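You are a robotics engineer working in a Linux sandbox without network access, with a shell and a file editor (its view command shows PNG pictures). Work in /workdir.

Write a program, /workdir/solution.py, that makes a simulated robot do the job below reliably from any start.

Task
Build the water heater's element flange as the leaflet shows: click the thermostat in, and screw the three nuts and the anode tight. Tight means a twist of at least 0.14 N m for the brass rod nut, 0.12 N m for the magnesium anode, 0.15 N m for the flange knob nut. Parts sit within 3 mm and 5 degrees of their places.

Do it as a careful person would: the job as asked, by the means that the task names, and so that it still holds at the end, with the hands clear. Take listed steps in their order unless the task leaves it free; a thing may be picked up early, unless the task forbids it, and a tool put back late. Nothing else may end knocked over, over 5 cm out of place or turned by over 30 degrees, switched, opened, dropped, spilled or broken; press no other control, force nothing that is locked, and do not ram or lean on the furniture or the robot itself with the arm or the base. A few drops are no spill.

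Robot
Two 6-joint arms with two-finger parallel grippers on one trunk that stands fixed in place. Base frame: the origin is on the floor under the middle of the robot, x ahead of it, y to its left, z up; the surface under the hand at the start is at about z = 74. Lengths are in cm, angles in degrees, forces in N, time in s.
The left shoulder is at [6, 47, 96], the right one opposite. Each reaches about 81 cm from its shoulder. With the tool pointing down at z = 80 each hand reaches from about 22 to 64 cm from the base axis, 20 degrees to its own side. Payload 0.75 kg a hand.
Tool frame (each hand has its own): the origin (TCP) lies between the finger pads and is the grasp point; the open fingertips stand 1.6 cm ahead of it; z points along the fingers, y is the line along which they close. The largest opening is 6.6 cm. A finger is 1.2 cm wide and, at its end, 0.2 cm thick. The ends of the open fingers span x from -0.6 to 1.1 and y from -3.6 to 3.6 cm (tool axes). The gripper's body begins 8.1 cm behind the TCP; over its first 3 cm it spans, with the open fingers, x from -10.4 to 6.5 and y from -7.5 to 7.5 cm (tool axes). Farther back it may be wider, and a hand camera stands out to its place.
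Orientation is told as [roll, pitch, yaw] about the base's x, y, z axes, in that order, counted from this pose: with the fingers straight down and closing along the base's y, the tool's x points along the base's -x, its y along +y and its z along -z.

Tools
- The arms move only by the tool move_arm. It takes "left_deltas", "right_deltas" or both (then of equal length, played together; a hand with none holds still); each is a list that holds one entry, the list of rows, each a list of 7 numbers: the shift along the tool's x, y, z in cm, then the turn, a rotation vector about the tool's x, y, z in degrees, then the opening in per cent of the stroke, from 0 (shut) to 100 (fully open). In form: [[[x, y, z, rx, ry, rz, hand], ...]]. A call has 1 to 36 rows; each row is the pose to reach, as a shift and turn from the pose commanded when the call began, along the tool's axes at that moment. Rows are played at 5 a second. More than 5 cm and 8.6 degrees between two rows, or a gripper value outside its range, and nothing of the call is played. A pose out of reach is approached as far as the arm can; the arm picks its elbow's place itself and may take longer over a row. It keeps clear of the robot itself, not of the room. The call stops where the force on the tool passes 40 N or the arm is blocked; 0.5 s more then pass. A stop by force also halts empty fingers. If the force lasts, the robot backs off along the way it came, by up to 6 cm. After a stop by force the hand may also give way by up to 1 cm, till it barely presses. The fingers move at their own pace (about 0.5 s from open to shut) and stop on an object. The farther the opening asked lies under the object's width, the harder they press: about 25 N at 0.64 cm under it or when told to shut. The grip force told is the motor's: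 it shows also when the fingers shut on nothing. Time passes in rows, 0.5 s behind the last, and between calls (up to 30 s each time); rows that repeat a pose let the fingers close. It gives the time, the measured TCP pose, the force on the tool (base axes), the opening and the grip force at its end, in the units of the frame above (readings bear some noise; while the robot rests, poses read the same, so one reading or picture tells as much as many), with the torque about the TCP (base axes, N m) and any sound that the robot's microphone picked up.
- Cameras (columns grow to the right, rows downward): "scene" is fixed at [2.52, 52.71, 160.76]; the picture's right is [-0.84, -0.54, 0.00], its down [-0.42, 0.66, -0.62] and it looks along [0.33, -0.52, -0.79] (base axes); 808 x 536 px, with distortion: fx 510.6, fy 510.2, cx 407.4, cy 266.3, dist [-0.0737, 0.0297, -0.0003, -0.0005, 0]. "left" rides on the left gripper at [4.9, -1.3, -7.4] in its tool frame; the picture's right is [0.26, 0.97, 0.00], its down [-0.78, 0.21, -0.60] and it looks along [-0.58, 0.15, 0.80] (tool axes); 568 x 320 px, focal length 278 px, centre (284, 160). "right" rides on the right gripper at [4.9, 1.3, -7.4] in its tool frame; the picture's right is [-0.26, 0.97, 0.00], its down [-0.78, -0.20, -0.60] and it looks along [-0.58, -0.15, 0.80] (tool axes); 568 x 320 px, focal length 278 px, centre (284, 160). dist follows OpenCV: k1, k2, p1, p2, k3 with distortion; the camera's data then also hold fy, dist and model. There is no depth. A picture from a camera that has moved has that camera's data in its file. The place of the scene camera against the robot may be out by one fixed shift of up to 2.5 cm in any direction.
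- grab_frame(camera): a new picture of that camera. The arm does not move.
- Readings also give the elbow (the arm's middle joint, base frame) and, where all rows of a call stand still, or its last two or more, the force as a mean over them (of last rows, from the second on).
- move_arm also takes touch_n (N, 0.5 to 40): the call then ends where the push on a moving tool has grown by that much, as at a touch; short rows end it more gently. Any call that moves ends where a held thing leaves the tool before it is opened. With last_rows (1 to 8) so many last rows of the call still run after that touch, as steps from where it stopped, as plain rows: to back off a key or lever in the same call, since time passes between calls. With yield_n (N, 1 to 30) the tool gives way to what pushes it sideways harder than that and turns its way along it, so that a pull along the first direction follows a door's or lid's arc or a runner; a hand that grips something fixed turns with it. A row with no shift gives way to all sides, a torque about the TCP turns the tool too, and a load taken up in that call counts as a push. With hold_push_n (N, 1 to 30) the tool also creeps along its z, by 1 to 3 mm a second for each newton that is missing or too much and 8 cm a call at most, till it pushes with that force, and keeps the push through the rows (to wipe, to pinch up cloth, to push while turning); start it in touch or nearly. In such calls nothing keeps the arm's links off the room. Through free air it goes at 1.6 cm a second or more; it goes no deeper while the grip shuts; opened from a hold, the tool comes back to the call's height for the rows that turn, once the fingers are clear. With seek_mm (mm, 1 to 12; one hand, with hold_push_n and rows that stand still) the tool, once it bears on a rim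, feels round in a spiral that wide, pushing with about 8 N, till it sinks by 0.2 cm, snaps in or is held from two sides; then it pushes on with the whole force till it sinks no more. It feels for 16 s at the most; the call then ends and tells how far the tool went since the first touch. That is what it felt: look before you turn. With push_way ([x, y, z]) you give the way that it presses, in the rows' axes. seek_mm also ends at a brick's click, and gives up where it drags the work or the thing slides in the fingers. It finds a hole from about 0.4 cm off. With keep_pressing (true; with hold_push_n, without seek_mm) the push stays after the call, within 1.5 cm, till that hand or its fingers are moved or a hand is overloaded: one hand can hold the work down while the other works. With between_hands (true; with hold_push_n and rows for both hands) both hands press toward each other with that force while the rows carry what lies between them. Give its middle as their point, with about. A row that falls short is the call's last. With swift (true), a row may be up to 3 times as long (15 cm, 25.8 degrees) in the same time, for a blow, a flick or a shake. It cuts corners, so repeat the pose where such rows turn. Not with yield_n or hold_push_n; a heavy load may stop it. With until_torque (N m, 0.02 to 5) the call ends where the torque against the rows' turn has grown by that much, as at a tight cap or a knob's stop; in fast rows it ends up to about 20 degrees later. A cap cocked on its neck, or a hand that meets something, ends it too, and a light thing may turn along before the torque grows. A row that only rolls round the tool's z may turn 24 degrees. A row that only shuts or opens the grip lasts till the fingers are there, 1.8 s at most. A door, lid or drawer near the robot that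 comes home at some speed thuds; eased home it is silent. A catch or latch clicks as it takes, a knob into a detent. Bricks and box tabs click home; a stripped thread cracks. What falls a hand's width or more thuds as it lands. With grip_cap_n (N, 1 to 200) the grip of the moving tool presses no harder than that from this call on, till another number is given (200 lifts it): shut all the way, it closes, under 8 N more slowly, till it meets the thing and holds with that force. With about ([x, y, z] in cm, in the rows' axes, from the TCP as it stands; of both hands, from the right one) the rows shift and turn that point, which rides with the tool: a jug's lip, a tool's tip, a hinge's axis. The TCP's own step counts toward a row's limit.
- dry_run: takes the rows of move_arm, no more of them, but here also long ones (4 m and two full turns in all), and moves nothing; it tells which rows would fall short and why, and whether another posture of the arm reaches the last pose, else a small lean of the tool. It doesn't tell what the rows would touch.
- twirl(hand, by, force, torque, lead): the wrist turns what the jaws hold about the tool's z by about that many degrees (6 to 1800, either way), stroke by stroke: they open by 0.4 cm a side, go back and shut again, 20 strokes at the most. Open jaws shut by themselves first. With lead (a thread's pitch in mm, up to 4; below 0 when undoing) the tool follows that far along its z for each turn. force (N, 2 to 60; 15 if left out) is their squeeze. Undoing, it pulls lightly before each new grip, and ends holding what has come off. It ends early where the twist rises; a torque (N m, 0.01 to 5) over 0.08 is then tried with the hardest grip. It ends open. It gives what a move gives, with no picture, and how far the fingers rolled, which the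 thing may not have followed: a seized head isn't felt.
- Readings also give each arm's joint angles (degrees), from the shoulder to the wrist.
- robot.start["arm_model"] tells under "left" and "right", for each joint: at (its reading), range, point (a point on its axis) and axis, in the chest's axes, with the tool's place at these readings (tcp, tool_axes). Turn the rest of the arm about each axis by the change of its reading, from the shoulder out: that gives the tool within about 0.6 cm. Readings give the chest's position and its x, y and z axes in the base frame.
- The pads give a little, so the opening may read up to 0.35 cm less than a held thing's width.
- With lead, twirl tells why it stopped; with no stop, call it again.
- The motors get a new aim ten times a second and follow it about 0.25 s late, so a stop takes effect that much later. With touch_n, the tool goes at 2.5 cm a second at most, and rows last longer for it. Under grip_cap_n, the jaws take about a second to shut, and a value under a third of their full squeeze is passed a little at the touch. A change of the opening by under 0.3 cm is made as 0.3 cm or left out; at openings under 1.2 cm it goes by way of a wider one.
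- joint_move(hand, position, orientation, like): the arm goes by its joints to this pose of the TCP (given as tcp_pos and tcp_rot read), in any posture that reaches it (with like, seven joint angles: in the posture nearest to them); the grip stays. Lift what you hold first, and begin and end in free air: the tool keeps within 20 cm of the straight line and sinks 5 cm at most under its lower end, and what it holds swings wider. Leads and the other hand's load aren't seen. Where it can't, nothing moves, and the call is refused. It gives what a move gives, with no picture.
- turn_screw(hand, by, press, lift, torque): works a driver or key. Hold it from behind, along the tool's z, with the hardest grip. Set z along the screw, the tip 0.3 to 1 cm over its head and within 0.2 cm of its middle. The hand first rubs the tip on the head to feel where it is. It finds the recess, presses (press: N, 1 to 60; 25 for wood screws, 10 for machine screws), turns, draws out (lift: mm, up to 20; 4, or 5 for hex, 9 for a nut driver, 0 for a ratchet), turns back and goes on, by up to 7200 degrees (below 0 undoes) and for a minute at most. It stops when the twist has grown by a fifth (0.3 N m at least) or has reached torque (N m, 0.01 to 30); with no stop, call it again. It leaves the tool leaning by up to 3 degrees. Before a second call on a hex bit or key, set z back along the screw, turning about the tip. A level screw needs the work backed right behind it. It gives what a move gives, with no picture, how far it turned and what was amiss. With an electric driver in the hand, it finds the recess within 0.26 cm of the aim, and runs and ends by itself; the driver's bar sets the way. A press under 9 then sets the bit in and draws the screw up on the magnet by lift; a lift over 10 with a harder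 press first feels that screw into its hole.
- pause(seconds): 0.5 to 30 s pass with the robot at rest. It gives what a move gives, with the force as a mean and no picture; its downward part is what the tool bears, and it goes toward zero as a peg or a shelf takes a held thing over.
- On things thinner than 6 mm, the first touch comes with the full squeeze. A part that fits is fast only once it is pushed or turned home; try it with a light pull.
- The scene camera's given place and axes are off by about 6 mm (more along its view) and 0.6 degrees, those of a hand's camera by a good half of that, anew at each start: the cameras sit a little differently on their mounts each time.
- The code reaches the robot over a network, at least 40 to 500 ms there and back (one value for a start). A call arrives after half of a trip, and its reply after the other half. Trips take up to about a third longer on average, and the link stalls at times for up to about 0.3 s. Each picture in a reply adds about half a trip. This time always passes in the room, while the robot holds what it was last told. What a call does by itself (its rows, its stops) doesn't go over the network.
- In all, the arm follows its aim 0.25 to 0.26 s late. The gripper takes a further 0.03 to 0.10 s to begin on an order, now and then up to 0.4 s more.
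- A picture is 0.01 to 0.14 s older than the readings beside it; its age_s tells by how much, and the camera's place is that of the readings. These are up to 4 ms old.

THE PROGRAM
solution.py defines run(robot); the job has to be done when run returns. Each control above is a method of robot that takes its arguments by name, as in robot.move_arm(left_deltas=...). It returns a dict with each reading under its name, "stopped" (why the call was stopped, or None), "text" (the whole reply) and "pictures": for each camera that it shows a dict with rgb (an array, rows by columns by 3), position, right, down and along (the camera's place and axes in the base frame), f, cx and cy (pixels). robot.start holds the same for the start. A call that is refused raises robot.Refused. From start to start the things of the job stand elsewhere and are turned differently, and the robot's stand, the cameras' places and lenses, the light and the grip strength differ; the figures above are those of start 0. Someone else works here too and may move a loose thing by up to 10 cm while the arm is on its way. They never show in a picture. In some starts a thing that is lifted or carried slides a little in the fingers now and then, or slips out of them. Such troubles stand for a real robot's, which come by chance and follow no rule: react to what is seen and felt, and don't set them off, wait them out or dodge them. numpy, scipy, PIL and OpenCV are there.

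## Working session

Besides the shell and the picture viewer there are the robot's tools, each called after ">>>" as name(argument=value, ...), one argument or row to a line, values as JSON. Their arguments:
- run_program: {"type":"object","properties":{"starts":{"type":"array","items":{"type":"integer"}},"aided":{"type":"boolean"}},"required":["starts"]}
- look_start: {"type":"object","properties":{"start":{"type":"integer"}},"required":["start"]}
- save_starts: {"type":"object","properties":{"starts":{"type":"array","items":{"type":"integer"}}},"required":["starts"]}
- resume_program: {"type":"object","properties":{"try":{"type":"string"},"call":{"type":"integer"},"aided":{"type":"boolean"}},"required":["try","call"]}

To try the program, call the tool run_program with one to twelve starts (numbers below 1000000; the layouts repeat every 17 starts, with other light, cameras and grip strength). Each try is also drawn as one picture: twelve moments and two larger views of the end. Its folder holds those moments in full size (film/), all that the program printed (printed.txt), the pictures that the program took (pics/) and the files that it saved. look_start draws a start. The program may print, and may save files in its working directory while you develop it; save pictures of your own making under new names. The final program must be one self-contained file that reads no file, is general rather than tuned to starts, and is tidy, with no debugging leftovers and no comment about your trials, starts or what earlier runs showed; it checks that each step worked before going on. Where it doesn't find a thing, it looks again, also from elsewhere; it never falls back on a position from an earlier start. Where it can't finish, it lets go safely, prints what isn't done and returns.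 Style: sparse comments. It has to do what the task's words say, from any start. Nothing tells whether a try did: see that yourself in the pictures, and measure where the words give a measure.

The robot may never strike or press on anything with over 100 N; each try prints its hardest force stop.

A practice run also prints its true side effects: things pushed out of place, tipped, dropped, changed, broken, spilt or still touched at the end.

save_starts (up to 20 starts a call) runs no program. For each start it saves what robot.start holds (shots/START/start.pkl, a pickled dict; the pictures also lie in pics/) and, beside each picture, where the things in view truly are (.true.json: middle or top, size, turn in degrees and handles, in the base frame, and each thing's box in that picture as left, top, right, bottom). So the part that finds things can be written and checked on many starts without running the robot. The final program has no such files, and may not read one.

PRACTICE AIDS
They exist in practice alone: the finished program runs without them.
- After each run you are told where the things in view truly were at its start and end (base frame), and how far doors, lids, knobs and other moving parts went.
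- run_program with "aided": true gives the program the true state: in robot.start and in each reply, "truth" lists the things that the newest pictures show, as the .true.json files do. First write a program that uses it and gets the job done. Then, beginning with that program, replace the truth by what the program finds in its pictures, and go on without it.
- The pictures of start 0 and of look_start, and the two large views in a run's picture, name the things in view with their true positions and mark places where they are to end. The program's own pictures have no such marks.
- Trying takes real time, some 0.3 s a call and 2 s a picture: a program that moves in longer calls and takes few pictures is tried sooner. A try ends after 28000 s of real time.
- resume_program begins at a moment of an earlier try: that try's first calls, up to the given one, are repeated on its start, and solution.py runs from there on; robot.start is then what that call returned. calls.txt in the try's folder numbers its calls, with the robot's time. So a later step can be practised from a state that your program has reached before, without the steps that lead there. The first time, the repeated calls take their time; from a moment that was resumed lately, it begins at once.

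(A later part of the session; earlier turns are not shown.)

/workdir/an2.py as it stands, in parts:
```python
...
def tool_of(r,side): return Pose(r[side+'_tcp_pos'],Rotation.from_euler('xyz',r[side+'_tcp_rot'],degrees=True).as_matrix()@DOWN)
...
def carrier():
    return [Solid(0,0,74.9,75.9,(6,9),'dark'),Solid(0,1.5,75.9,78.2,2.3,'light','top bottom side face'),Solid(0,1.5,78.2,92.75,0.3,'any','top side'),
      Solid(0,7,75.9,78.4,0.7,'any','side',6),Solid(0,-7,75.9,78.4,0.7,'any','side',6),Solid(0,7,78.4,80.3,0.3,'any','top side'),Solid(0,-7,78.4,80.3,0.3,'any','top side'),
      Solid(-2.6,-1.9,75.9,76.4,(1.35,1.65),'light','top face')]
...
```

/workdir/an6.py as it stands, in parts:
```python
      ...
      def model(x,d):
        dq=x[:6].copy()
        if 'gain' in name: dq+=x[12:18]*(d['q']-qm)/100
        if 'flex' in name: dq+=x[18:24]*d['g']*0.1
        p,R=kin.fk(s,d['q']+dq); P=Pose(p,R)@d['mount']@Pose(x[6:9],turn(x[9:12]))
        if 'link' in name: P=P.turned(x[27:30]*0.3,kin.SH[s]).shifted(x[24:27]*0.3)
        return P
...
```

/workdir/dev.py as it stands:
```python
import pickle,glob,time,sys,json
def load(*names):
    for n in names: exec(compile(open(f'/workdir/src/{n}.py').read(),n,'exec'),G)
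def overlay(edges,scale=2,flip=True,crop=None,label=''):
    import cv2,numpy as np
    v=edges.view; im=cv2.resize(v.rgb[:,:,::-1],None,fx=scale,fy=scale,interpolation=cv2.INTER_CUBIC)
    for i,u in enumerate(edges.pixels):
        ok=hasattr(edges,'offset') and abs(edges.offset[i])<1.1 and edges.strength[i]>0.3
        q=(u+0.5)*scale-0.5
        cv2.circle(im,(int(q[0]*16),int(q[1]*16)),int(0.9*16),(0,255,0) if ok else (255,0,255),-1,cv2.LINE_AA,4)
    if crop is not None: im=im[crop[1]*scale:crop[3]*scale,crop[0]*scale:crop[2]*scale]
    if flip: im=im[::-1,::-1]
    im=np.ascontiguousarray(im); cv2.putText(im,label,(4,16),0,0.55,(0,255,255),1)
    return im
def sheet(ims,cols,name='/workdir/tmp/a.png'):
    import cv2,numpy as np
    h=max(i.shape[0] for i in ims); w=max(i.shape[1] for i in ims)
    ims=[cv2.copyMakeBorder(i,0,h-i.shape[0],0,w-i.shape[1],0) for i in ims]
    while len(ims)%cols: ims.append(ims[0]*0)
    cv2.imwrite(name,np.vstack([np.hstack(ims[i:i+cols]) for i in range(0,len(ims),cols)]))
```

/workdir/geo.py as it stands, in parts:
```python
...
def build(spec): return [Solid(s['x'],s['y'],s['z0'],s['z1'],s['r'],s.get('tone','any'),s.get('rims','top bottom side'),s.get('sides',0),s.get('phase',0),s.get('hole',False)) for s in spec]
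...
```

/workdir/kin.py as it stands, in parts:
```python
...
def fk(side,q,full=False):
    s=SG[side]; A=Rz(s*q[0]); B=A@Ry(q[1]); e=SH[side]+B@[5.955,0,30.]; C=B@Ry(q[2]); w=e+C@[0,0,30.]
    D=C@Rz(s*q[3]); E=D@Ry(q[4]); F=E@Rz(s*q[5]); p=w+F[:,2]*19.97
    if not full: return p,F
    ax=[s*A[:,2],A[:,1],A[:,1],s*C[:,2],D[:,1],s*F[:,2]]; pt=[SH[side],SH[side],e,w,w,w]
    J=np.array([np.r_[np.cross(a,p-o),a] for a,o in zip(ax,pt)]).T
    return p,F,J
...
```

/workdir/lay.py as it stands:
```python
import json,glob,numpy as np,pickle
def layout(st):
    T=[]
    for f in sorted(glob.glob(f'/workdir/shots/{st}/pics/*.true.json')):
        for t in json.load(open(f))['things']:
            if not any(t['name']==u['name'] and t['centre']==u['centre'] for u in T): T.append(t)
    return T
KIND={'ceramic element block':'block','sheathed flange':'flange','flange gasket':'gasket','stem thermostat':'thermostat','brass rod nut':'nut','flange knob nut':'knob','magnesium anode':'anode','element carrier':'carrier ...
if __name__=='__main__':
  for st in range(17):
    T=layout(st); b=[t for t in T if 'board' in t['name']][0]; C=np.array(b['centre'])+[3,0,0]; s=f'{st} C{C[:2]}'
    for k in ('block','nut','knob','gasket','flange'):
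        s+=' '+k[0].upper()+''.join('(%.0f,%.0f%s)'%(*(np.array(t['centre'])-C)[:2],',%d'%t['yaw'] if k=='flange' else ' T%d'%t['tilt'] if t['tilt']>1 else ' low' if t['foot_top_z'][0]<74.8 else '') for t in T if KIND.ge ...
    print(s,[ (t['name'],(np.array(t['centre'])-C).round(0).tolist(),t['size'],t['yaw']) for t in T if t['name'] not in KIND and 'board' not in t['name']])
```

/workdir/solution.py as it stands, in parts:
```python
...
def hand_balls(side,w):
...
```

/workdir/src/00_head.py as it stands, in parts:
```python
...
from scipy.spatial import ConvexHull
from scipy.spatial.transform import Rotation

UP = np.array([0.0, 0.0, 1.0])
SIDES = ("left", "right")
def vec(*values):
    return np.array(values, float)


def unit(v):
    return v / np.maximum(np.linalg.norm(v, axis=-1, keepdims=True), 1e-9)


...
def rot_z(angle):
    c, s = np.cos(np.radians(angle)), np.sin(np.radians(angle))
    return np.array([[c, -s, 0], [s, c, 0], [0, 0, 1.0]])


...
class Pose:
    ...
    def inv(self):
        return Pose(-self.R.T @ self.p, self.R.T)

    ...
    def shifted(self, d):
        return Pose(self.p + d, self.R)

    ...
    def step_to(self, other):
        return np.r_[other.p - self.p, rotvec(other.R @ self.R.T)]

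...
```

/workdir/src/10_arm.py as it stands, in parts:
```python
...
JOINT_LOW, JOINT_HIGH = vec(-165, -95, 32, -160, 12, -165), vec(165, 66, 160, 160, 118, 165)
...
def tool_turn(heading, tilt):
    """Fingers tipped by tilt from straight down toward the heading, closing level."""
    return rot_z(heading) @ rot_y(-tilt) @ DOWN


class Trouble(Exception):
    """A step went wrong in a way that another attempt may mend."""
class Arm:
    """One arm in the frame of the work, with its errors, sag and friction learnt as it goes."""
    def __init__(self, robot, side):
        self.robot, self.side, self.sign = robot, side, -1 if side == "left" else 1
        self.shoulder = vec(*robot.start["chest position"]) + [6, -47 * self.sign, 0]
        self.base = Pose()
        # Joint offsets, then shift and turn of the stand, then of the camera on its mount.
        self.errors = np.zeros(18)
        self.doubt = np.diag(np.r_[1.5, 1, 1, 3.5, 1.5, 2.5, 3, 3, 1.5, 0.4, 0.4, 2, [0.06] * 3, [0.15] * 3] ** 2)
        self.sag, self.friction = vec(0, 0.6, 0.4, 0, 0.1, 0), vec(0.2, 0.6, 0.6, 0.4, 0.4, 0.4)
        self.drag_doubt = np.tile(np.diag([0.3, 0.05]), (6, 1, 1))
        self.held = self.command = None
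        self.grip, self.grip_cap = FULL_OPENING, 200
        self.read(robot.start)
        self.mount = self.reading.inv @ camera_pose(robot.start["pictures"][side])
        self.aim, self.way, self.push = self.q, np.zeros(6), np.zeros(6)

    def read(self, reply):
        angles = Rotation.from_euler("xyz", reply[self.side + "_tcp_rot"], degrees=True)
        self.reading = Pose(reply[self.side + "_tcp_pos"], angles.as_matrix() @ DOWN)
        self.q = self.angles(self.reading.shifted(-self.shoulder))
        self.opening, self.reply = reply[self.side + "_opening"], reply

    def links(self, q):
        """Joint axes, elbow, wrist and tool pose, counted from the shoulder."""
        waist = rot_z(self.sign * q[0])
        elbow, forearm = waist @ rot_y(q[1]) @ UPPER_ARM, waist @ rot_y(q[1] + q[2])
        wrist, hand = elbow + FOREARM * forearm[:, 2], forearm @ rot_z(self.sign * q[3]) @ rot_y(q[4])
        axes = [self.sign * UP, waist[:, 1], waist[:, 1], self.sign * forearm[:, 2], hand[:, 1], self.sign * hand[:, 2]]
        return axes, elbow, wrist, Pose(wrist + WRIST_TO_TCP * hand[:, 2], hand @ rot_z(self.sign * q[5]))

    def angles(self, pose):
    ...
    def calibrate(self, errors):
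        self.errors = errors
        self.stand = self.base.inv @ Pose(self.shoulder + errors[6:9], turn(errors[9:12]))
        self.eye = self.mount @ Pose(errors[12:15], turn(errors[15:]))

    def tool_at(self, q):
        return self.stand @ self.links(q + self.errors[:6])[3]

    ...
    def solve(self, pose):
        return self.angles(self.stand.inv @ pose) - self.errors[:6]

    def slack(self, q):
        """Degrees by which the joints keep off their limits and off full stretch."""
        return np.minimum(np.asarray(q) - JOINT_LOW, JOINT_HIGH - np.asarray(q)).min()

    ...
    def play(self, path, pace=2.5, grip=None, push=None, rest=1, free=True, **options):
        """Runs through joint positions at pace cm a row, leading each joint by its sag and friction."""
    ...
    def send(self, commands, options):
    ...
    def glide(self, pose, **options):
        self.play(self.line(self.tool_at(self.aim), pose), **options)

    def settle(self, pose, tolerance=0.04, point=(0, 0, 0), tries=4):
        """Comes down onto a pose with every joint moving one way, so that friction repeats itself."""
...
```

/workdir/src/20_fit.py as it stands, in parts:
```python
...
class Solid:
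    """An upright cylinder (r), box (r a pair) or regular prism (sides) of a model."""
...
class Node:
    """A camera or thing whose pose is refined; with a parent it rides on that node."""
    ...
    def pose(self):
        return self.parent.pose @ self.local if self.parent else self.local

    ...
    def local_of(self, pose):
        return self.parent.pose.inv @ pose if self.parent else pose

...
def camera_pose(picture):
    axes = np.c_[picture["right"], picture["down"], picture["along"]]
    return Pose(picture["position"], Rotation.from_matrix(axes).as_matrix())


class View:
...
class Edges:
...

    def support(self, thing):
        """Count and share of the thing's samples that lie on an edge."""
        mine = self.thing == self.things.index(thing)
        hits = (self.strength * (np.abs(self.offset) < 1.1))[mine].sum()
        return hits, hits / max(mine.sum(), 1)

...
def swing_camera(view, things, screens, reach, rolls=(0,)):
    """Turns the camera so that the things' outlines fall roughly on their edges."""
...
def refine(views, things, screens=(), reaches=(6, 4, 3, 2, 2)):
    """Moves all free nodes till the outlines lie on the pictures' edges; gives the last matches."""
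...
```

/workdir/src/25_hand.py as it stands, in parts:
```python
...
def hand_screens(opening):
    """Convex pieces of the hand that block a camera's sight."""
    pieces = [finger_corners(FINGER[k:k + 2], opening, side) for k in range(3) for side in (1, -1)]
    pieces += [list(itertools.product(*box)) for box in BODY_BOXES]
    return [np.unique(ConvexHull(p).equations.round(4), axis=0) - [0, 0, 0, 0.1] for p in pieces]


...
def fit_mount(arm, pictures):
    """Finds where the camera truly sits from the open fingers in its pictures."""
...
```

```bash
cd /workdir
cat > src/30_parts.py <<'E'


# ---------------------------------------------------------------- the parts

# The frame of the work has its origin under the middle of the carrier, on the board.
BOARD_HEIGHT, TABLE = 74.9, -0.9
ROD, SOCKET, BOSS, STUDS = vec(0, 1.2), vec(-3.42, -2.0), vec(1.5, -2.9), (vec(0, 7), vec(0, -7))
PEDESTAL_TOP, ROD_TOP, STUD_TOP, BLOCK_HEIGHT = 3.4, 17.8, 5.4, 2.6


def post(x, y, r, z0, z1, ring=0.0):
    return (x, y, 0, 0, ring, r, z0, z1)


def slab(x0, x1, y0, y1, z0, z1):
    return ((x0 + x1) / 2, (y0 + y1) / 2, (x1 - x0) / 2, (y1 - y0) / 2, 0, 0, z0, z1)


def bulk_gap(bulk, balls):
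    """Distance of each ball from the nearest of some posts, rings and slabs."""
    d = np.abs(balls[:, None, :2] - bulk[:, :2]) - bulk[:, 2:4]
    a = np.linalg.norm(np.maximum(d, 0), axis=-1) + np.minimum(d.max(-1), 0)
    a = np.where(bulk[:, 4] > 0, np.abs(a - bulk[:, 4]), a) - bulk[:, 5]
    b = np.maximum(bulk[:, 6] - balls[:, 2:3], balls[:, 2:3] - bulk[:, 7])
    return (np.hypot(np.maximum(a, 0), np.maximum(b, 0)) + np.minimum(np.maximum(a, b), 0)).min(1) - balls[:, 3]


FACE = "top bottom side face"
# For each kind: the solids whose edges show, and the bulk that takes up room.
SHAPES = {
    "carrier": ([Solid(0, 0, 0, 0.76, (6, 9), "dark"), Solid(*ROD, 1, PEDESTAL_TOP, 2.41, "light", FACE),
                 Solid(*ROD, PEDESTAL_TOP, 17.6, 0.276, "any", "top side"),
                 *[Solid(*s, 1, 3.5, 0.8, "any", "side", 6) for s in STUDS],
                 *[Solid(*s, 3.5, 5.2, 0.27, "any", "top side") for s in STUDS],
                 Solid(*SOCKET, 1, 1.48, (1.3, 1.59), "light", "top face"),
                 Solid(*SOCKET, 1, 1.48, (0.99, 1.3), "dark", "top", hole=True)],
                [slab(-6, 6, -9, 9, 0, 1), post(*ROD, 2.45, 1, PEDESTAL_TOP), post(*ROD, 0.3, 1, ROD_TOP),
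                 post(*SOCKET, 2, 1, 1.5), *[post(*s, 0.8, 1, 3.5) for s in STUDS],
                 *[post(*s, 0.3, 1, STUD_TOP) for s in STUDS]]),
    "block": ([Solid(0, 0, 0.1, 2.45, 2.3), Solid(0, 0, 0, BLOCK_HEIGHT, 0.4, "dark", "top bottom", hole=True)],
              [post(0, 0, 2.3, 0, BLOCK_HEIGHT)]),
    "nut": ([Solid(0, 0, 0.2, 1.35, 1.2, "brass"), Solid(0, 0, 0, 1.4, 0.33, "dark", "top bottom", hole=True)],
            [post(0, 0, 1.25, 0, 1.4)]),
    "knob": ([Solid(0, 0, 0.2, 2.3, 1.25, "red"), Solid(0, 0, 0, 2.4, 0.4, "dark", "top", hole=True)],
             [post(0, 0, 1.3, 0, 2.4)]),
    "thermostat": ([Solid(0, 0, 0, 2.2, (1.0, 1.3), "red", "top side"), Solid(0, 0, 2.2, 12.4, 0.25, "red", "top side")],
                   [slab(-1, 1, -1.3, 1.3, 0, 2.2), post(0, 0, 0.25, 2.2, 12.5)]),
    "flange": ([Solid(0, 0, 0, 0.4, 8.15, "blue"), Solid(0, 0, 0.4, 1.3, 4.6, "any", "top face"),
                Solid(*ROD, 1.3, 15.4, 2.7, "blue", "top side"), Solid(*SOCKET, 1.3, 11, 0.55, "blue", "top side"),
                Solid(*BOSS, 1.3, 1.8, 0.8, "light", "top face"),
                *[Solid(*s, 0, 0.4, 0.45, "any", "top", hole=True) for s in STUDS]],
               [post(0, 0, 8.15, 0, 0.4), post(0, 0, 4.6, 0, 1.3), post(*ROD, 2.7, 0, 15.6), post(*SOCKET, 0.55, 0, 11.3),
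                post(*BOSS, 0.85, 0, 1.8)]),
    "gasket": ([Solid(0, 0, 0, 1.2, 5.6, "dark")], [post(0, 0, 0.45, 0, 1.2, ring=5.15)]),
    "anode": ([Solid(0, 0, 1.5, 18.4, 1.05)], [post(0, 0, 1.05, 0, 18.5)]),
}


class Part(Node):
    def __init__(self, kind, pose):
        solids, bulk = SHAPES[kind]
        super().__init__(pose, solids=solids)
        self.kind, self.bulk, self.seated = kind, np.array(bulk, float), False
        self.height = self.bulk[:, 7].max()
        self.radius = (np.linalg.norm(np.abs(self.bulk[:, :2]) + self.bulk[:, 2:4], axis=1) + self.bulk[:, 4:6].sum(1)).max()

    def put(self, pose, sigma=None, parent=None):
        """Sets the pose and how far a fit may move it; without sigma it is fixed."""
        self.parent = parent
        self.local = self.prior = self.local_of(pose)
        self.info = None if sigma is None else np.diag(np.asarray(sigma, float) ** -2)

    @property
    def middle(self):
        return self.pose([0, 0, self.height / 2])

    def gap(self, balls):
        gaps = np.full(len(balls), 9.0)
        near = np.linalg.norm(balls[:, :3] - self.middle, axis=1) < np.hypot(self.radius, self.height / 2) + 4 + balls[:, 3]
        gaps[near] = bulk_gap(self.bulk, np.c_[self.pose.inv(balls[near, :3]), balls[near, 3]])
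        return gaps

    def balls(self):
        """Points on its skin, as balls in its own frame."""
        balls = []
        for x, y, hx, hy, ring, r, z0, z1 in self.bulk:
            reach = np.hypot(hx, hy) + ring + r
            a = np.linspace(0, 2 * np.pi, int(6 + 3 * reach), endpoint=False)
            for z in np.linspace(z0, z1, int(2 + (z1 - z0) / 3)):
                balls.append(np.c_[x + reach * np.cos(a), y + reach * np.sin(a), 0 * a + z, 0 * a])
        return np.concatenate(balls)
E
cat > src/40_cell.py <<'E'


# ---------------------------------------------------------------- the work cell

REST = vec(12, -22, 112, 0, 80, 12)
CLEAR_SIGHT = vec(-0.69, -0.12, 0.71)  # from the right camera, just past the fingertips


def moved(balls, pose):
    return np.c_[pose(balls[:, :3]), balls[:, 3]]


class Cell:
    """Both arms and all that stands round them: moves clear of things and looks at them."""

    def __init__(self, robot):
        self.robot, self.arms = robot, [Arm(robot, side) for side in SIDES]
        self.carrier = Part("carrier", Pose())
        self.carrier.seated = True
        self.parts = [self.carrier]
        self.random = np.random.default_rng(0)
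        for arm in self.arms:
            fit_mount(arm, [robot.start["pictures"][arm.side]])
        self.set_origin(Pose([48, 0, BOARD_HEIGHT]))

    def set_origin(self, origin):
        for arm in self.arms:
            arm.base = origin
            arm.calibrate(arm.errors)
        front = origin.inv([0, 0, 0])[0]
        board, table = slab(-21, 15, -45, 45, -9, 0), slab(-30, 60, -80, 80, -9, TABLE)
        platform = slab(front - 40, front + 18, -70, 70, -9, 8.5)
        leaflet = [slab(17.5 + 0.3 * z, 40, -32, 32, z, z + 6) for z in range(-1, 26, 6)]
        walls = [slab(-60, 60, 66, 80, -9, 90), slab(-60, 60, -80, -66, -9, 90)]
        self.ground, self.room = np.array([board, table]), np.array([board, table, platform, *leaflet, *walls])

    def other(self, arm):
        return self.arms[arm is self.arms[0]]

    def arm_balls(self, arm, q, hand):
        _, elbow, wrist, tool = arm.links(q + arm.errors[:6])
        limbs = np.r_[np.linspace(elbow / 3, elbow, 4), np.linspace(elbow, wrist, 8)[1:]]
        return moved(np.r_[moved(hand, tool), np.c_[limbs, np.full(len(limbs), 3.6)]], arm.stand)

    def gaps(self, arm, path, opening=None, ignore=(), load=None):
        """For each joint position, the distance of each ball of the arm (and its load) from all else."""
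        hand = hand_balls(arm.grip if opening is None else opening, arm.sign)
        if load is None and arm.held:
            load = moved(arm.held.balls(), arm.held.local)
        hand = hand if load is None else np.r_[load, hand]
        balls = np.concatenate([self.arm_balls(arm, q, hand) for q in path])
        gaps = bulk_gap(self.room, balls)
        for part in self.parts:
            if part is not arm.held and part not in ignore:
                gaps = np.minimum(gaps, part.gap(balls))
        other = self.other(arm)
        theirs = self.arm_balls(other, other.aim, hand_balls(other.grip, other.sign)[::3])
        return np.minimum(gaps, (cdist(balls[:, :3], theirs[:, :3]) - theirs[:, 3]).min(1) - balls[:, 3] - 2.5).reshape(len(path), -1)

    def leg_gap(self, arm, a, b):
        """The least gap on the way from a to b, as a share of the gap that its ends allow."""
        n = int(np.abs(b - a).max() / 2.2) + 3
        gaps = self.gaps(arm, np.linspace(a, b, n))
        ends = np.minimum(gaps[0] + 0.3 * np.arange(n)[:, None], gaps[-1] + 0.3 * np.arange(n)[::-1, None])
        return (gaps - np.minimum(0.8 * ends - 0.1, 2.0)).min()

    def travel(self, arm, goal, grip=None):
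        """Goes to a joint position, over or round whatever is in the way."""
        def detours(q):
            tool = arm.tool_at(q)
            poses = [tool.shifted(h * UP - back * tool.R[:, 2]) for h, back in ((5, 0), (2, 6), (12, 0), (12, 7), (22, 2), (24, 9))]
            found = [np.clip(arm.solve(pose), JOINT_LOW, JOINT_HIGH) for pose in poses]
            return [q] + [v for v in found if np.abs(v - q).max() < 75 and self.gaps(arm, [v]).min() > 1.5]

        if np.abs(goal - arm.aim).max() > 0.01 and self.leg_gap(arm, arm.aim, goal) < 0:
            outs = [v for v in detours(arm.aim) if self.leg_gap(arm, arm.aim, v) >= 0]
            ins = [v for v in detours(goal) if self.leg_gap(arm, v, goal) >= 0]
            middles = [[], *[[v] for v in (REST, (REST + goal) / 2 - [0, 15, 0, 0, 0, 0], REST + [35, 0, -20, 0, 10, 0])]]
            routes = [[arm.aim, a, *m, b, goal] for a in outs for b in ins for m in middles]
            routes.sort(key=lambda r: np.linalg.norm(np.diff(r, axis=0) * [1, 1, 1, 0.3, 0.3, 0.2], axis=1).sum())
            for route in routes:
                if all(self.leg_gap(arm, a, b) >= 0 for a, b in zip(route[1:-2], route[2:-1])):
                    corners = [q for a, b in zip(route[:-2], route[1:-1]) if np.abs(b - a).max() > 0.01 for q in (b, b)]
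                    return arm.play(corners + [goal], grip=grip)
            if np.abs(self.other(arm).aim - REST).max() > 1 and goal is not REST:
                self.travel(self.other(arm), REST)
                return self.travel(arm, goal, grip)
            raise Trouble(f"no free way for the {arm.side} arm")
        arm.play([goal], grip=grip)

    def view_pose(self, arm, point, heading, tilt, distance):
        R = tool_turn(heading, tilt)
        return Pose(point - R @ (unit(CLEAR_SIGHT * [1, arm.sign, 1]) * distance + arm.eye.p), R)

    def hand_node(self, arm):
        return Node(arm.tool, screens=hand_screens(arm.opening))

    def snap(self, arm):
        """A picture with its camera placed by the arm's model."""
        picture = self.robot.grab_frame(camera=arm.side)["pictures"][arm.side]
        arm.q = arm.angles((camera_pose(picture) @ arm.told_mount.inv).shifted(-arm.shoulder))
        view = View(picture, Node(arm.tool @ arm.eye))
        view.arm, view.q, view.opening = arm, arm.q, arm.opening
        view.others = [self.hand_node(self.other(arm))]
        view.hand = Node(arm.eye.inv, parent=view.node, screens=hand_screens(arm.opening))
        return view

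    def camera_model(self, view):
        """Pose of the view's camera by the arm's model, and its change with each of the arm's errors."""
        arm, errors = view.arm, view.arm.errors
        poses = []
        for step in np.r_[np.eye(18) * 0.01, np.zeros((1, 18))]:
            arm.calibrate(errors + step)
            poses.append(arm.tool_at(view.q) @ arm.eye)
        return poses[-1], np.array([poses[-1].step_to(pose) / 0.01 for pose in poses[:-1]]).T

    def learn_from(self, view, reach=0):
        """Fits the camera to the seated parts and takes the result into the arm's model."""
        arm, (pose, J) = view.arm, self.camera_model(view)
        spread = J @ arm.doubt @ J.T + np.diag(vec(0.035, 0.035, 0.035, 0.1, 0.1, 0.1) ** 2)
        node, things = view.node, [part for part in self.parts if part.seated]
        screens = [part for part in self.parts if not part.seated] + [view.hand] + view.others
        node.local, node.prior, node.info = pose, pose, np.linalg.inv(spread)
        if reach:
            swing_camera(view, things, screens, reach, (-4, 0, 4))
        edges = refine([view], things, screens, (10, 8, 6, 4, 3, 2) if reach else (5, 3, 2, 2))[0]
        hits, share = edges.support(*things)
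        miss = pose.step_to(node.pose)
        locked = hits > 40 and share > 0.55 and miss @ node.info @ miss < 60
        if locked:
            gain = arm.doubt @ J.T @ node.info
            arm.doubt = arm.doubt - gain @ (spread - node.cov) @ gain.T
            arm.calibrate(arm.errors + gain @ miss)
        else:
            node.local = pose
        node.info = None
        view.score = hits, share, miss
        return locked
E
python - <<'E'
import re
p='/workdir/src/00_head.py'; s=open(p).read(); s=s.replace("from scipy.spatial.transform","from scipy.spatial.distance import cdist\nfrom scipy.spatial.transform"); open(p,'w').write(s)
p='/workdir/src/10_arm.py'; s=open(p).read(); s=s.replace("self.mount = self.reading.inv","self.mount = self.told_mount = self.reading.inv"); open(p,'w').write(s)
p='/workdir/src/20_fit.py'; s=open(p).read(); s=s.replace('''    def support(self, thing):
        """Count and share of the thing's samples that lie on an edge."""
        mine = self.thing == self.things.index(thing)''','''    def support(self, *things):
        """Count and share of the things' samples that lie on an edge."""
        mine = np.isin(self.thing, [self.things.index(thing) for thing in things])'''); open(p,'w').write(s)
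E
cat > build.sh <<'E'
#!/bin/bash
# build.sh [extra files]: concatenates src/*.py (and the extras) to solution.py
cd /workdir; cat src/*.py "$@" > solution.py; python -m py_compile solution.py && wc -l solution.py
E
chmod +x build.sh
cat > x_tools.py <<'E'


import pickle,time
np.set_printoptions(precision=2,suppress=True,linewidth=220)
KIND={'ceramic element block':'block','sheathed flange':'flange','flange gasket':'gasket','stem thermostat':'thermostat','brass rod nut':'nut','flange knob nut':'knob','magnesium anode':'anode','element carrier':'carrier'}
class Spy:
    # records truth and pictures
    def __init__(s,robot): s.r=robot; s.start=robot.start; s.Refused=robot.Refused; s.truth=robot.start.get('truth',[]); s.n=0; s.last=None
    def __getattr__(s,k):
        f=getattr(s.r,k)
        def g(**kw):
            r=f(**kw); s.n+=1; s.last=r
            if k=='grab_frame': s.pic=r['pictures'][kw['camera']]; s.truth=r.get('truth',[])
            return r
        return g
def all_truth(robot):
    T=[]
    for t in robot.start['truth']+robot.grab_frame(camera='scene')['truth']:
        if not any(t['name']==u['name'] and np.linalg.norm(np.array(t['centre'])-u['centre'])<1 for u in T): T.append(t)
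    return T
def truth_parts(cell,T):
    b=[t for t in T if 'board' in t['name']][0]; C=vec(b['centre'][0]+3,b['centre'][1],74.9); cell.C=C; cell.set_origin(Pose(C))
    for t in T:
        k=KIND.get(t['name'])
        if k and k!='carrier':
            p=Part(k,Pose()); p.put(Pose(vec(*t['centre'])-C-[0,0,p.height/2],rot_z(t['yaw']+90))); cell.parts.append(p)
def pack(view,robot,**k):
    pic=dict(robot.pic); pic['rgb']=cv2.imencode('.png',pic['rgb'])[1]
    return dict(side=view.arm.side,q=view.q,opening=view.opening,pic=pic,cam=(view.node.pose.p,view.node.pose.R),truth=robot.truth,other=(view.others[0].pose.p,view.others[0].pose.R),**k)
E
cat > x_survey.py <<'E'
def run(robot):
    robot=Spy(robot); cell=Cell(robot); truth_parts(cell,all_truth(robot)); log=[]
    for arm in cell.arms:
        arm.glide(arm.tool.shifted(UP*max(0.1,30-arm.tool.p[2])))
    for arm in cell.arms: cell.travel(arm,REST)
    for arm in cell.arms:
        s=arm.sign
        todo=[('cal',vec(0,0,3),s*45,5,36),('cal',vec(0,0,5),s*10,20,30),('cal',vec(0,0,6),s*85,25,26),('cal',vec(0,0,8),s*45,45,22),('cal',vec(0,0,3),s*40,20,19),('cal',vec(0,0,8),s*5,45,26),
              ('sur',vec(-12,-8*s,0),s*30,-10,36),('sur',vec(6,-14*s,0),s*20,-5,38),('sur',vec(6,-34*s,0),0,-15,38),('sur',vec(-14,-34*s,0),0,-25,36),('plat',vec(-22,-10*s,0),s*150,0,34),('plat',vec(-24,-25*s,0),s*150,-10,30)]
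        for kind,pt,h,tl,d in todo:
            q=arm.solve(cell.view_pose(arm,pt,h,tl,d))
            if arm.slack(q)<0 or cell.gaps(arm,[q]).min()<2.5: print('skip',kind,h,tl,q,cell.gaps(arm,[q]).min()); continue
            try: cell.travel(arm,q)
            except Trouble as e: print(e); continue
            v=cell.snap(arm); ok=cell.learn_from(v,40 if arm.doubt[6,6]>0.5 else 10)
            log.append(pack(v,robot,kind=kind,ok=ok)); print(arm.side,kind,ok,'%.0f %.2f'%v.score[:2],v.score[2],'miss',arm.q-arm.aim)
        print(arm.errors,np.sqrt(np.diag(arm.doubt)),arm.sag,arm.friction,sep='\n')
        for k in range(4):
            P=Pose(vec(0,-8*s,22 if k<2 else 12)+cell.random.normal(size=3)*0.3-[5,0,0],tool_turn(s*40,45))
            if k%2==0: cell.travel(arm,arm.solve(P))
            for j in range(3): print('settle',k,arm.settle(P,tries=1),arm.q-arm.aim)
            q=arm.q; arm.read(robot.pause(seconds=1)); print('creep',arm.q-q)
        cell.travel(arm,REST)
    pickle.dump(dict(log=log,C=cell.C,arms={a.side:dict(errors=a.errors,mount=(a.mount.p,a.mount.R)) for a in cell.arms},start={k:v for k,v in robot.start.items() if k!='truth'}),open('log.pkl','wb'))
    print('calls',robot.n,robot.last.get('t'))
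E
./build.sh x_tools.py x_survey.py
```

```text
896 solution.py
```

>>> run_program(
  starts=[6],
  aided=true,
)

```text
start 6: the program ran to its end; ended at 171 s after 85 calls; force stops 0; side effects: none; picture: runs/008_start6/film.png
truly, at the start (base frame, cm): ceramic element block middle [24.4, 22.1, 76.2], turned 90.0 degrees; ceramic element block middle [25.9, 40.1, 76.2], turned 65.0 degrees; ceramic element block middle [32.6, 7.9, 76.2], turned -170.0 degrees; ceramic element block middle [48.8, 34.4, 76.2], turned 88.0 degrees; ceramic element block middle [39.9, 37.9, 76.2], turned 73.0 degrees; sheathed flange middle [45.5, -19.0, 82.7], turned -90.0 degrees; flange gasket middle [39.6, -37.0, 75.5], turned 143.0 degrees; stem thermostat middle [34.5, 36.5, 81.1], turned -90.0 degrees; brass rod nut middle [39.1, 31.6, 75.6], turned 173.0 degrees; flange knob nut middle [19.3, -2.8, 75.2], turned -92.0 degrees; flange knob nut middle [29.4, -4.7, 76.1], turned 131.0 degrees; magnesium anode middle [50.5, -33.5, 84.2], turned -90.0 degrees; element carrier middle [43.5, 2.5, 83.8], turned -90.0 degrees; heater flange work board middle [40.5, 2.5, 76.7], turned -90.0 degrees; element flange leaflet middle [70.9, -2.0, 87.3], turned -92.0 degrees
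truly, at the end (base frame, cm): ceramic element block middle [24.4, 22.1, 76.2], turned 90.0 degrees; ceramic element block middle [25.9, 40.1, 76.2], turned 65.0 degrees; ceramic element block middle [32.6, 7.9, 76.2], turned -170.0 degrees; ceramic element block middle [48.8, 34.4, 76.2], turned 88.0 degrees; ceramic element block middle [39.9, 37.9, 76.2], turned 73.0 degrees; sheathed flange middle [45.5, -19.0, 82.7], turned -90.0 degrees; flange gasket middle [39.6, -37.0, 75.5], turned 143.0 degrees; stem thermostat middle [34.5, 36.5, 81.1], turned -90.0 degrees; brass rod nut middle [39.1, 31.6, 75.6], turned 173.0 degrees; flange knob nut middle [19.3, -2.8, 75.2], turned -92.0 degrees; flange knob nut middle [29.4, -4.7, 76.1], turned 131.0 degrees; magnesium anode middle [50.5, -33.5, 84.2], turned -90.0 degrees
68]
creep [-0.06  0.01  0.09 -1.13 -0.09  1.02]
right cal True 263 0.88 [-0.05 -0.54 -0.13 -0.64  0.03  1.34] miss [ 0.21  0.56 -0.27 -0.35 -0.4   0.59]
right cal True 267 0.87 [ 0.24  0.11  0.03 -0.39  0.1  -0.03] miss [-0.31  0.12  0.1   0.37 -0.12 -0.6 ]
skip cal 85 25 [ 36.98  23.86 101.88  29.35  40.28 -67.01] -2.7127196143592354
right cal True 301 0.79 [ 0.44  0.14  0.14  0.31 -0.13 -0.14] miss [ 0.35  0.86 -0.39  2.18  0.54 -2.01]
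right cal True 331 0.86 [ 0.01 -0.02 -0.08 -0.11  0.2  -0.09] miss [-0.64 -0.02 -0.45 -0.55  0.3   0.49]
skip cal 5 45 [ 82.95  44.28  81.86 -55.28  56.69 112.42] -1.402508275935888
right sur True 170 0.87 [-0.02  0.01  0.01  0.04 -0.04  0.02] miss [ 0.04 -0.69  0.71 -0.28 -0.09  0.64]
right sur True 57 0.85 [ 0.   -0.01  0.   -0.03 -0.04 -0.03] miss [ 0.09  0.03 -0.27 -1.62 -0.18  0.  ]
right sur False 11 0.97 [-0.   -0.01 -0.01 -0.03 -0.01  0.  ] miss [-0.12  0.2  -0.08  0.73  0.06 -0.12]
right sur False 0 0.00 [0. 0. 0. 0. 0. 0.] miss [-0.19 -0.31 -0.2  -0.24  0.28  0.33]
right plat True 138 0.86 [-0.03 -0.04  0.01 -0.11  0.01 -0.01] miss [ 0.26  0.47 -0.28 -0.23 -0.17  0.06]
right plat False 14 0.95 [-0.03 -0.01 -0.03 -0.07  0.03  0.  ] miss [-0.24  0.5  -0.66  0.23  0.22 -0.15]
[ 0.05  0.43 -0.1   0.22  0.53 -1.42  0.13 -0.27  0.33 -0.14 -0.21 -0.1   0.01 -0.04 -0.    0.1   0.08  0.04]
[1.2  0.43 0.26 0.09 0.07 0.21 0.17 0.14 0.16 0.26 0.21 1.2  0.04 0.05 0.05 0.09 0.11 0.13]
[-0.2   0.88  0.2  -0.08 -0.07 -0.01]
[0.11 0.55 0.57 0.2  0.19 0.25]
settle 0 [-0.26 -0.02 -0.21] [ 0.26 -0.08  0.54 -0.73 -0.27  0.93]
settle 0 [ 0.04 -0.07  0.11] [-0.04 -0.16  0.08 -0.31  0.02  0.5 ]
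settle 0 [-0.08  0.05 -0.15] [ 0.14  0.12  0.16 -0.66 -0.19  0.54]
creep [ 0.02  0.01  0.09 -0.17 -0.08  0.19]
settle 1 [-0.03 -0.07 -0.04] [ 0.   -0.07  0.16 -0.11  0.01  0.46]
settle 1 [-0.1   0.19 -0.04] [ 0.26  0.25 -0.36  0.08  0.36 -0.2 ]
settle 1 [ 0.03 -0.24  0.14] [-0.16 -0.43  0.39 -0.18 -0.07  0.24]
creep [ 0.05  0.04 -0.02 -0.11  0.15  0.15]
settle 2 [-0.01  0.    0.11] [-0.03 -0.15 -0.01  0.84 -0.06 -1.08]
settle 2 [ 0.18 -0.03  0.1 ] [-0.3  -0.04 -0.12  0.4  -0.32 -0.7 ]
settle 2 [-0.12  0.04 -0.19] [ 0.22  0.22  0.05 -0.84  0.18  1.1 ]
creep [ 0.01  0.03  0.08 -0.52 -0.02  0.53]
settle 3 [0.08 0.04 0.22] [-0.07 -0.18 -0.12  0.5  -0.03 -0.67]
settle 3 [ 0.05  0.02 -0.24] [-0.02  0.37  0.19 -4.49 -0.19  4.63]
settle 3 [ 0.13 -0.01  0.14] [ 0.03 -0.06  0.08 -2.79  0.28  3.11]
creep [ 0.01  0.02  0.03  0.26 -0.   -0.24]
calls 85 171.3
```

```bash
cd /workdir && head -32 runs/008_start6/printed.txt; cat > x_set.py <<'E'
def run(robot):
    robot=Spy(robot); cell=Cell(robot); truth_parts(cell,all_truth(robot))
    for arm in cell.arms: arm.glide(arm.tool.shifted(UP*max(0.1,30-arm.tool.p[2])))
    for arm in cell.arms: cell.travel(arm,REST)
    arm=cell.arms[0]; s=arm.sign
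    P=Pose(vec(0,6,22),tool_turn(s*45,42)); goal=arm.solve(P); print(goal)
    cell.travel(arm,goal); arm.sag=np.zeros(6); arm.friction=np.zeros(6)
    def cmd(qs):
        arm.send([arm.links(q)[3].shifted(arm.shoulder) for q in qs],{}); arm.aim=qs[-1]
    def rep(tag,n=2):
        out=f'{tag} {arm.q-arm.aim}'
        for k in range(n):
            q=arm.q; arm.read(robot.pause(seconds=(0.5,3)[k])); out+=f' +{arm.q-q}'
        print(out)
    one=np.ones(6)
    for sg in (1,-1):
      for name,prof in (('fast',[0]),('mid',[1.3,.6,0]),('slow',np.linspace(2,0,12)),('ease',[1,.5,.25,.12,.06,.03,0])):
        for k in range(2):
            cmd([goal-sg*one*2.2]*3+[goal-sg*one*x for x in prof]); rep(f'{name}{sg}',2-k)
    for amp in (1.6,):
      for hold in (1,2):
        for k in range(3):
            cmd([goal+one*(k-1)*2]*2)
            cmd([goal+one*a*(-1)**i for i,a in enumerate(np.linspace(amp,0,34//hold)) for _ in range(hold)]); rep(f'dith{hold}',1)
    for sg in (1,-1):
        cmd([goal-sg*one*2.2]*3+[goal-sg*one*x for x in [1.3,.6,0]]); q0=arm.q
        for k in range(1,9):
            cmd([goal+sg*one*0.1*k]); print('step',sg,k,arm.q-q0)
E
./build.sh x_tools.py x_set.py
```

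```text
left cal True 272 0.93 [0.46 0.61 0.02 2.04 1.96 0.8 ] miss [ 0.18  0.47  0.07 -0.12  0.08  0.71]
left cal True 281 0.89 [ 0.16 -0.04  0.1   0.33  0.17  0.4 ] miss [ 0.33  0.14  0.34  0.25  0.13 -0.24]
left cal True 329 0.88 [ 0.2  -0.29 -0.07 -0.12  0.02 -0.29] miss [-0.32  0.89 -0.35  0.14 -0.17  0.29]
left cal True 354 0.92 [ 0.15 -0.17  0.02 -0.16 -0.36  0.24] miss [ 0.31 -0.45  0.43 -0.65 -0.2   0.93]
skip cal -40 20 [ 57.23  26.46 105.1  -12.34  26.77  25.71] 2.115422966053685
skip cal -5 45 [ 84.52  35.93  97.69 -60.1   51.28 119.11] -0.96746382811205
left sur True 185 0.94 [-0.02  0.01  0.   -0.02 -0.03 -0.  ] miss [-0.19 -0.23  0.46  0.1  -0.24  0.17]
left sur True 138 0.90 [ 0.    0.02 -0.01  0.06 -0.03  0.05] miss [-0.09  0.44  0.14 -0.68 -0.42 -0.41]
left sur False 9 0.80 [-0.02  0.01 -0.01 -0.01  0.03 -0.02] miss [ 0.23 -0.1  -0.32  0.35  0.56  0.25]
left sur False 0 0.00 [0. 0. 0. 0. 0. 0.] miss [-0.03  0.01 -0.84  0.04 -0.17  0.18]
left plat True 169 0.92 [-0.03 -0.04 -0.02 -0.15  0.09 -0.05] miss [-0.79 -0.43  0.29 -0.06  0.34 -0.56]
left plat False 17 0.93 [-0.01 -0.01 -0.01  0.01  0.02 -0.02] miss [-0.81 -0.53  0.77  0.03 -0.65 -1.14]
[-0.14  0.06 -0.06  1.17  2.73 -0.09  0.83 -0.02  0.1   0.26 -0.03  0.3   0.06 -0.    0.05  0.01  0.19  0.1 ]
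[1.2  0.37 0.22 0.07 0.06 0.2  0.13 0.12 0.12 0.21 0.19 1.2  0.04 0.05 0.05 0.08 0.11 0.13]
[-0.19  0.4   0.56 -0.03 -0.17  0.02]
[0.1  0.39 0.4  0.23 0.12 0.2 ]
settle 0 [-0.12 -0.07  0.02] [ 0.05 -0.09  0.07  0.73 -0.14 -0.88]
settle 0 [-0.09  0.    0.23] [ 0.19 -0.36  0.15 -0.81  0.03  0.85]
settle 0 [-0.06  0.09 -0.05] [-0.18 -0.18  0.34  0.87 -0.38 -0.95]
creep [ 0.06  0.02  0.06 -0.56  0.01  0.59]
settle 1 [ 0.02 -0.14 -0.15] [ 0.09  0.36 -0.19 -0.19 -0.08  0.25]
settle 1 [-0.15 -0.13  0.14] [ 0.47 -0.01 -0.42 -0.47  0.97  0.89]
settle 1 [0.13 0.08 0.01] [-0.17 -0.02  0.12 -0.52 -0.3   0.58]
creep [-0.01  0.02  0.02  0.17  0.03 -0.16]
settle 2 [-0.03 -0.13 -0.14] [ 0.13  0.31 -0.29  1.39 -0.04 -1.53]
settle 2 [-0.03 -0.13  0.23] [ 0.1  -0.24 -0.24  3.   -0.17 -3.22]
settle 2 [-0.09  0.06 -0.07] [ 0.03 -0.02  0.4  -3.85  0.16  4.21]
creep [-0.02  0.    0.08 -0.78  0.02  0.77]
settle 3 [ 0.03 -0.03  0.  ] [-0.03  0.04 -0.09  0.25 -0.07  3.34]
settle 3 [0.09 0.18 0.01] [-0.27 -0.12  0.33 -2.76 -0.04  3.1 ]
settle 3 [-0.09  0.01 -0.1 ] [ 0.12  0.05 -0.16  3.9  -0.01 -3.68]
creep [-0.06  0.01  0.09 -1.13 -0.09  1.02]
899 solution.py
```

>>> run_program(
  starts=[6],
  aided=true,
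)

```text
start 6: the program crashed; ended at 184 s after 84 calls; force stops 0; side effects: none; picture: runs/009_start6/film.png
truly, at the start (base frame, cm): ceramic element block middle [24.4, 22.1, 76.2], turned 90.0 degrees; ceramic element block middle [25.9, 40.1, 76.2], turned 65.0 degrees; ceramic element block middle [32.6, 7.9, 76.2], turned -170.0 degrees; ceramic element block middle [48.8, 34.4, 76.2], turned 88.0 degrees; ceramic element block middle [39.9, 37.9, 76.2], turned 73.0 degrees; sheathed flange middle [45.5, -19.0, 82.7], turned -90.0 degrees; flange gasket middle [39.6, -37.0, 75.5], turned 143.0 degrees; stem thermostat middle [34.5, 36.5, 81.1], turned -90.0 degrees; brass rod nut middle [39.1, 31.6, 75.6], turned 173.0 degrees; flange knob nut middle [19.3, -2.8, 75.2], turned -92.0 degrees; flange knob nut middle [29.4, -4.7, 76.1], turned 131.0 degrees; magnesium anode middle [50.5, -33.5, 84.2], turned -90.0 degrees; element carrier middle [43.5, 2.5, 83.8], turned -90.0 degrees; heater flange work board middle [40.5, 2.5, 76.7], turned -90.0 degrees; element flange leaflet middle [70.9, -2.0, 87.3], turned -92.0 degrees
truly, at the end (base frame, cm): ceramic element block middle [24.4, 22.1, 76.2], turned 90.0 degrees; ceramic element block middle [25.9, 40.1, 76.2], turned 65.0 degrees; ceramic element block middle [32.6, 7.9, 76.2], turned -170.0 degrees; ceramic element block middle [48.8, 34.4, 76.2], turned 88.0 degrees; ceramic element block middle [39.9, 37.9, 76.2], turned 73.0 degrees; sheathed flange middle [45.5, -19.0, 82.7], turned -90.0 degrees; flange gasket middle [39.6, -37.0, 75.5], turned 143.0 degrees; stem thermostat middle [34.5, 36.5, 81.1], turned -90.0 degrees; brass rod nut middle [39.1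, 31.6, 75.6], turned 173.0 degrees; flange knob nut middle [19.3, -2.8, 75.2], turned -92.0 degrees; flange knob nut middle [29.4, -4.7, 76.1], turned 131.0 degrees; magnesium anode middle [50.5, -33.5, 84.2], turned -90.0 degrees; element carrier middle [43.5, 2.5, 83.8], turned -90.0 degrees; heater flange work board middle [40.5, 2.5, 76.7], turned -90.0 degrees; element flange leaflet middle [70.9, -2.0, 87.3], turned -92.0 degrees
-1 [ 0.06  1.64  0.65  0.7   0.7  -0.4 ] +[-0.01  0.01 -0.14  0.02  0.13 -0.03] +[-0.01 -0.15 -0.02 -0.   -0.13 -0.01]
mid-1 [ 0.05  1.91  0.66  0.36  0.33 -0.18] +[ 0.07  0.04 -0.15 -0.34  0.01  0.36]
slow-1 [ 0.29  1.84  0.76 -0.48  0.31  0.77] +[-0.03 -0.02 -0.05  0.05  0.07 -0.07] +[-0.01 -0.12 -0.12 -0.   -0.06 -0.01]
slow-1 [-0.03  1.78  0.97  0.4   0.35 -0.35] +[ 0.04 -0.04 -0.06 -0.07 -0.1   0.09]
ease-1 [ 0.18  1.84  0.7   0.23  0.36 -0.12] +[-0.02 -0.01 -0.14  0.03  0.06 -0.05] +[ 0.   -0.14 -0.04 -0.01 -0.02  0.01]
ease-1 [-0.03  1.76  0.62 -0.44  0.42  0.71] +[ 0.    0.01 -0.06  0.73 -0.15 -1.05]
dith1 [ 0.11  0.9   0.27  0.22  0.32 -0.03] +[-0.01  0.   -0.03  0.02  0.02 -0.02]
dith1 [-0.2   0.89  0.64  0.67  0.06 -0.9 ] +[-0.    0.01 -0.05  0.    0.05 -0.  ]
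dith1 [-0.14  0.69  0.19  0.41  0.11 -0.54] +[ 0.01  0.    0.04 -0.02 -0.04  0.02]
dith2 [ 0.17  1.03  0.35  0.17  0.01 -0.08] +[ 0.03  0.03 -0.09 -0.19  0.16  0.27]
dith2 [-0.01  0.78  0.57 -0.81  0.26  0.59] +[-0.01  0.   -0.03  0.02  0.02 -0.02]
dith2 [-0.13  0.95  0.53  0.54 -0.1  -0.95] +[0. 0. 0. 0. 0. 0.]
step 1 1 [0.01 0.11 0.1  0.31 0.1  0.02]
step 1 2 [ 0.17  0.25  0.17 -0.29  0.58  0.77]
step 1 3 [0.24 0.31 0.16 0.19 0.73 0.69]
step 1 4 [ 0.41  0.39  0.48 -0.08  0.53  1.07]
step 1 5 [0.45 0.4  0.8  0.28 0.49 0.94]
step 1 6 [0.68 0.51 0.74 0.12 0.64 1.41]
step 1 7 [ 0.92  0.61  0.8  -0.2   0.88  1.89]
step 1 8 [0.97 0.61 0.91 0.08 0.96 2.  ]
step -1 1 [ 0.46 -1.22  2.09 -1.2  -0.56  1.44]
Traceback (most recent call last):
  File "solution.py", line 899, in run
    cmd([goal+sg*one*0.1*k]); print('step',sg,k,arm.q-q0)
    ~~~^^^^^^^^^^^^^^^^^^^^^
  File "solution.py", line 880, in cmd
    arm.send([arm.links(q)[3].shifted(arm.shoulder) for q in qs],{}); arm.aim=qs[-1]
    ~~~~~~~~^^^^^^^^^^^^^^^^^^^^^^^^^^^^^^^^^^^^^^^^^^^^^^^^^^^^^^^^
  File "solution.py", line 232, in send
    reply = self.robot.move_arm(**{self.side + "_deltas": [rows]}, **options)
  File "solution.py", line 854, in g
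    r=f(**kw); s.n+=1; s.last=r
Refused: row 1 steps farther than a row can; nothing moved
```

```bash
cd /workdir && head -28 runs/009_start6/printed.txt
```

```text
[46.   13.7  99.89 -1.62 24.42  2.22]
fast1 [ 0.09  0.22  0.2  -0.56 -0.21  0.66] +[0.01 0.03 0.01 0.07 0.06 0.02] +[ 0.01  0.04  0.1  -0.    0.06  0.01]
fast1 [-0.18  0.15  0.67  0.25 -0.83 -0.57] +[-0.07  0.06  0.04  0.37  0.09 -0.39]
mid1 [-0.08  0.4   0.18  0.03 -0.29 -0.38] +[ 0.    0.02  0.03  0.    0.05 -0.  ] +[ 0.08  0.02  0.16 -0.13 -0.07  0.18]
mid1 [-0.25  0.19  0.11  0.18  0.1  -0.57] +[0.01 0.04 0.07 0.16 0.09 0.01]
slow1 [-0.35  0.24  0.23  0.4  -0.18 -0.32] +[ 0.02  0.04  0.06 -0.03  0.    0.04] +[ 0.01  0.07  0.01 -0.    0.12  0.01]
slow1 [ 0.1   0.2   0.34 -1.2  -0.02  1.11] +[ 0.01  0.02  0.   -0.    0.08  0.01]
ease1 [-0.13  0.33  0.32 -0.19 -0.14 -0.06] +[-0.    0.03 -0.02  0.01  0.1  -0.01] +[ 0.02  0.06  0.02 -0.03  0.01  0.04]
ease1 [ 0.05  0.37  0.04 -0.85  0.21  0.74] +[ 0.01 -0.01  0.08 -0.02 -0.07  0.03]
fast-1 [ 0.1   1.72  0.94 -0.09  0.34  0.34] +[-0.    0.01 -0.04  0.52 -0.28 -0.63] +[-0.01 -0.13  0.01  0.   -0.08 -0.01]
fast-1 [ 0.42  1.38  1.23 -0.77  0.21  1.05] +[-0.02 -0.02 -0.19  0.26  0.01 -0.26]
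mid-1 [ 0.06  1.64  0.65  0.7   0.7  -0.4 ] +[-0.01  0.01 -0.14  0.02  0.13 -0.03] +[-0.01 -0.15 -0.02 -0.   -0.13 -0.01]
mid-1 [ 0.05  1.91  0.66  0.36  0.33 -0.18] +[ 0.07  0.04 -0.15 -0.34  0.01  0.36]
slow-1 [ 0.29  1.84  0.76 -0.48  0.31  0.77] +[-0.03 -0.02 -0.05  0.05  0.07 -0.07] +[-0.01 -0.12 -0.12 -0.   -0.06 -0.01]
slow-1 [-0.03  1.78  0.97  0.4   0.35 -0.35] +[ 0.04 -0.04 -0.06 -0.07 -0.1   0.09]
ease-1 [ 0.18  1.84  0.7   0.23  0.36 -0.12] +[-0.02 -0.01 -0.14  0.03  0.06 -0.05] +[ 0.   -0.14 -0.04 -0.01 -0.02  0.01]
ease-1 [-0.03  1.76  0.62 -0.44  0.42  0.71] +[ 0.    0.01 -0.06  0.73 -0.15 -1.05]
dith1 [ 0.11  0.9   0.27  0.22  0.32 -0.03] +[-0.01  0.   -0.03  0.02  0.02 -0.02]
dith1 [-0.2   0.89  0.64  0.67  0.06 -0.9 ] +[-0.    0.01 -0.05  0.    0.05 -0.  ]
dith1 [-0.14  0.69  0.19  0.41  0.11 -0.54] +[ 0.01  0.    0.04 -0.02 -0.04  0.02]
dith2 [ 0.17  1.03  0.35  0.17  0.01 -0.08] +[ 0.03  0.03 -0.09 -0.19  0.16  0.27]
dith2 [-0.01  0.78  0.57 -0.81  0.26  0.59] +[-0.01  0.   -0.03  0.02  0.02 -0.02]
dith2 [-0.13  0.95  0.53  0.54 -0.1  -0.95] +[0. 0. 0. 0. 0. 0.]
step 1 1 [0.01 0.11 0.1  0.31 0.1  0.02]
step 1 2 [ 0.17  0.25  0.17 -0.29  0.58  0.77]
step 1 3 [0.24 0.31 0.16 0.19 0.73 0.69]
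step 1 4 [ 0.41  0.39  0.48 -0.08  0.53  1.07]
step 1 5 [0.45 0.4  0.8  0.28 0.49 0.94]
```

```bash
cd /workdir && cat > an9.py <<'E'
from an2 import *
import kin
np.set_printoptions(precision=3,suppress=True,linewidth=200)
for st in (0,1):
  log=pickle.load(open(f'runs/007_start{st}/log.pkl','rb'))
  for s in SIDES:
    E=[d for d in log if d['side']==s and d['read'][s+'_joint angles'][5]>15]
    F=[Pose(*kin.fk(s,np.array(d['read'][s+'_joint angles'])[[0,1,3,4,5,6]])) for d in E]; T=[tool_of(d['read'],s) for d in E]; C=[camera_pose(d['pic']) for d in E]
    def sc(A,B):
        M=[a.inv@b for a,b in zip(A,B)]; D=np.array([M[0].step_to(m) for m in M]); return D.std(0)
    print(st,s,'tool-cam',sc(T,C),'fk-cam',sc(F,C),'fk-tool',sc(F,T))
E
python an9.py
```

```text
0 left tool-cam [0.065 0.048 0.045 0.101 0.09  0.108] fk-cam [0.074 0.047 0.051 0.097 0.094 0.105] fk-tool [0.026 0.028 0.029 0.047 0.053 0.057]
0 right tool-cam [0.051 0.038 0.039 0.078 0.116 0.104] fk-cam [0.054 0.038 0.044 0.078 0.13  0.12 ] fk-tool [0.026 0.023 0.025 0.045 0.05  0.05 ]
1 left tool-cam [0.061 0.035 0.041 0.1   0.123 0.114] fk-cam [0.067 0.039 0.041 0.095 0.129 0.12 ] fk-tool [0.025 0.023 0.028 0.038 0.055 0.055]
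1 right tool-cam [0.039 0.059 0.033 0.084 0.114 0.126] fk-cam [0.044 0.057 0.043 0.087 0.136 0.125] fk-tool [0.022 0.027 0.023 0.031 0.047 0.038]
```

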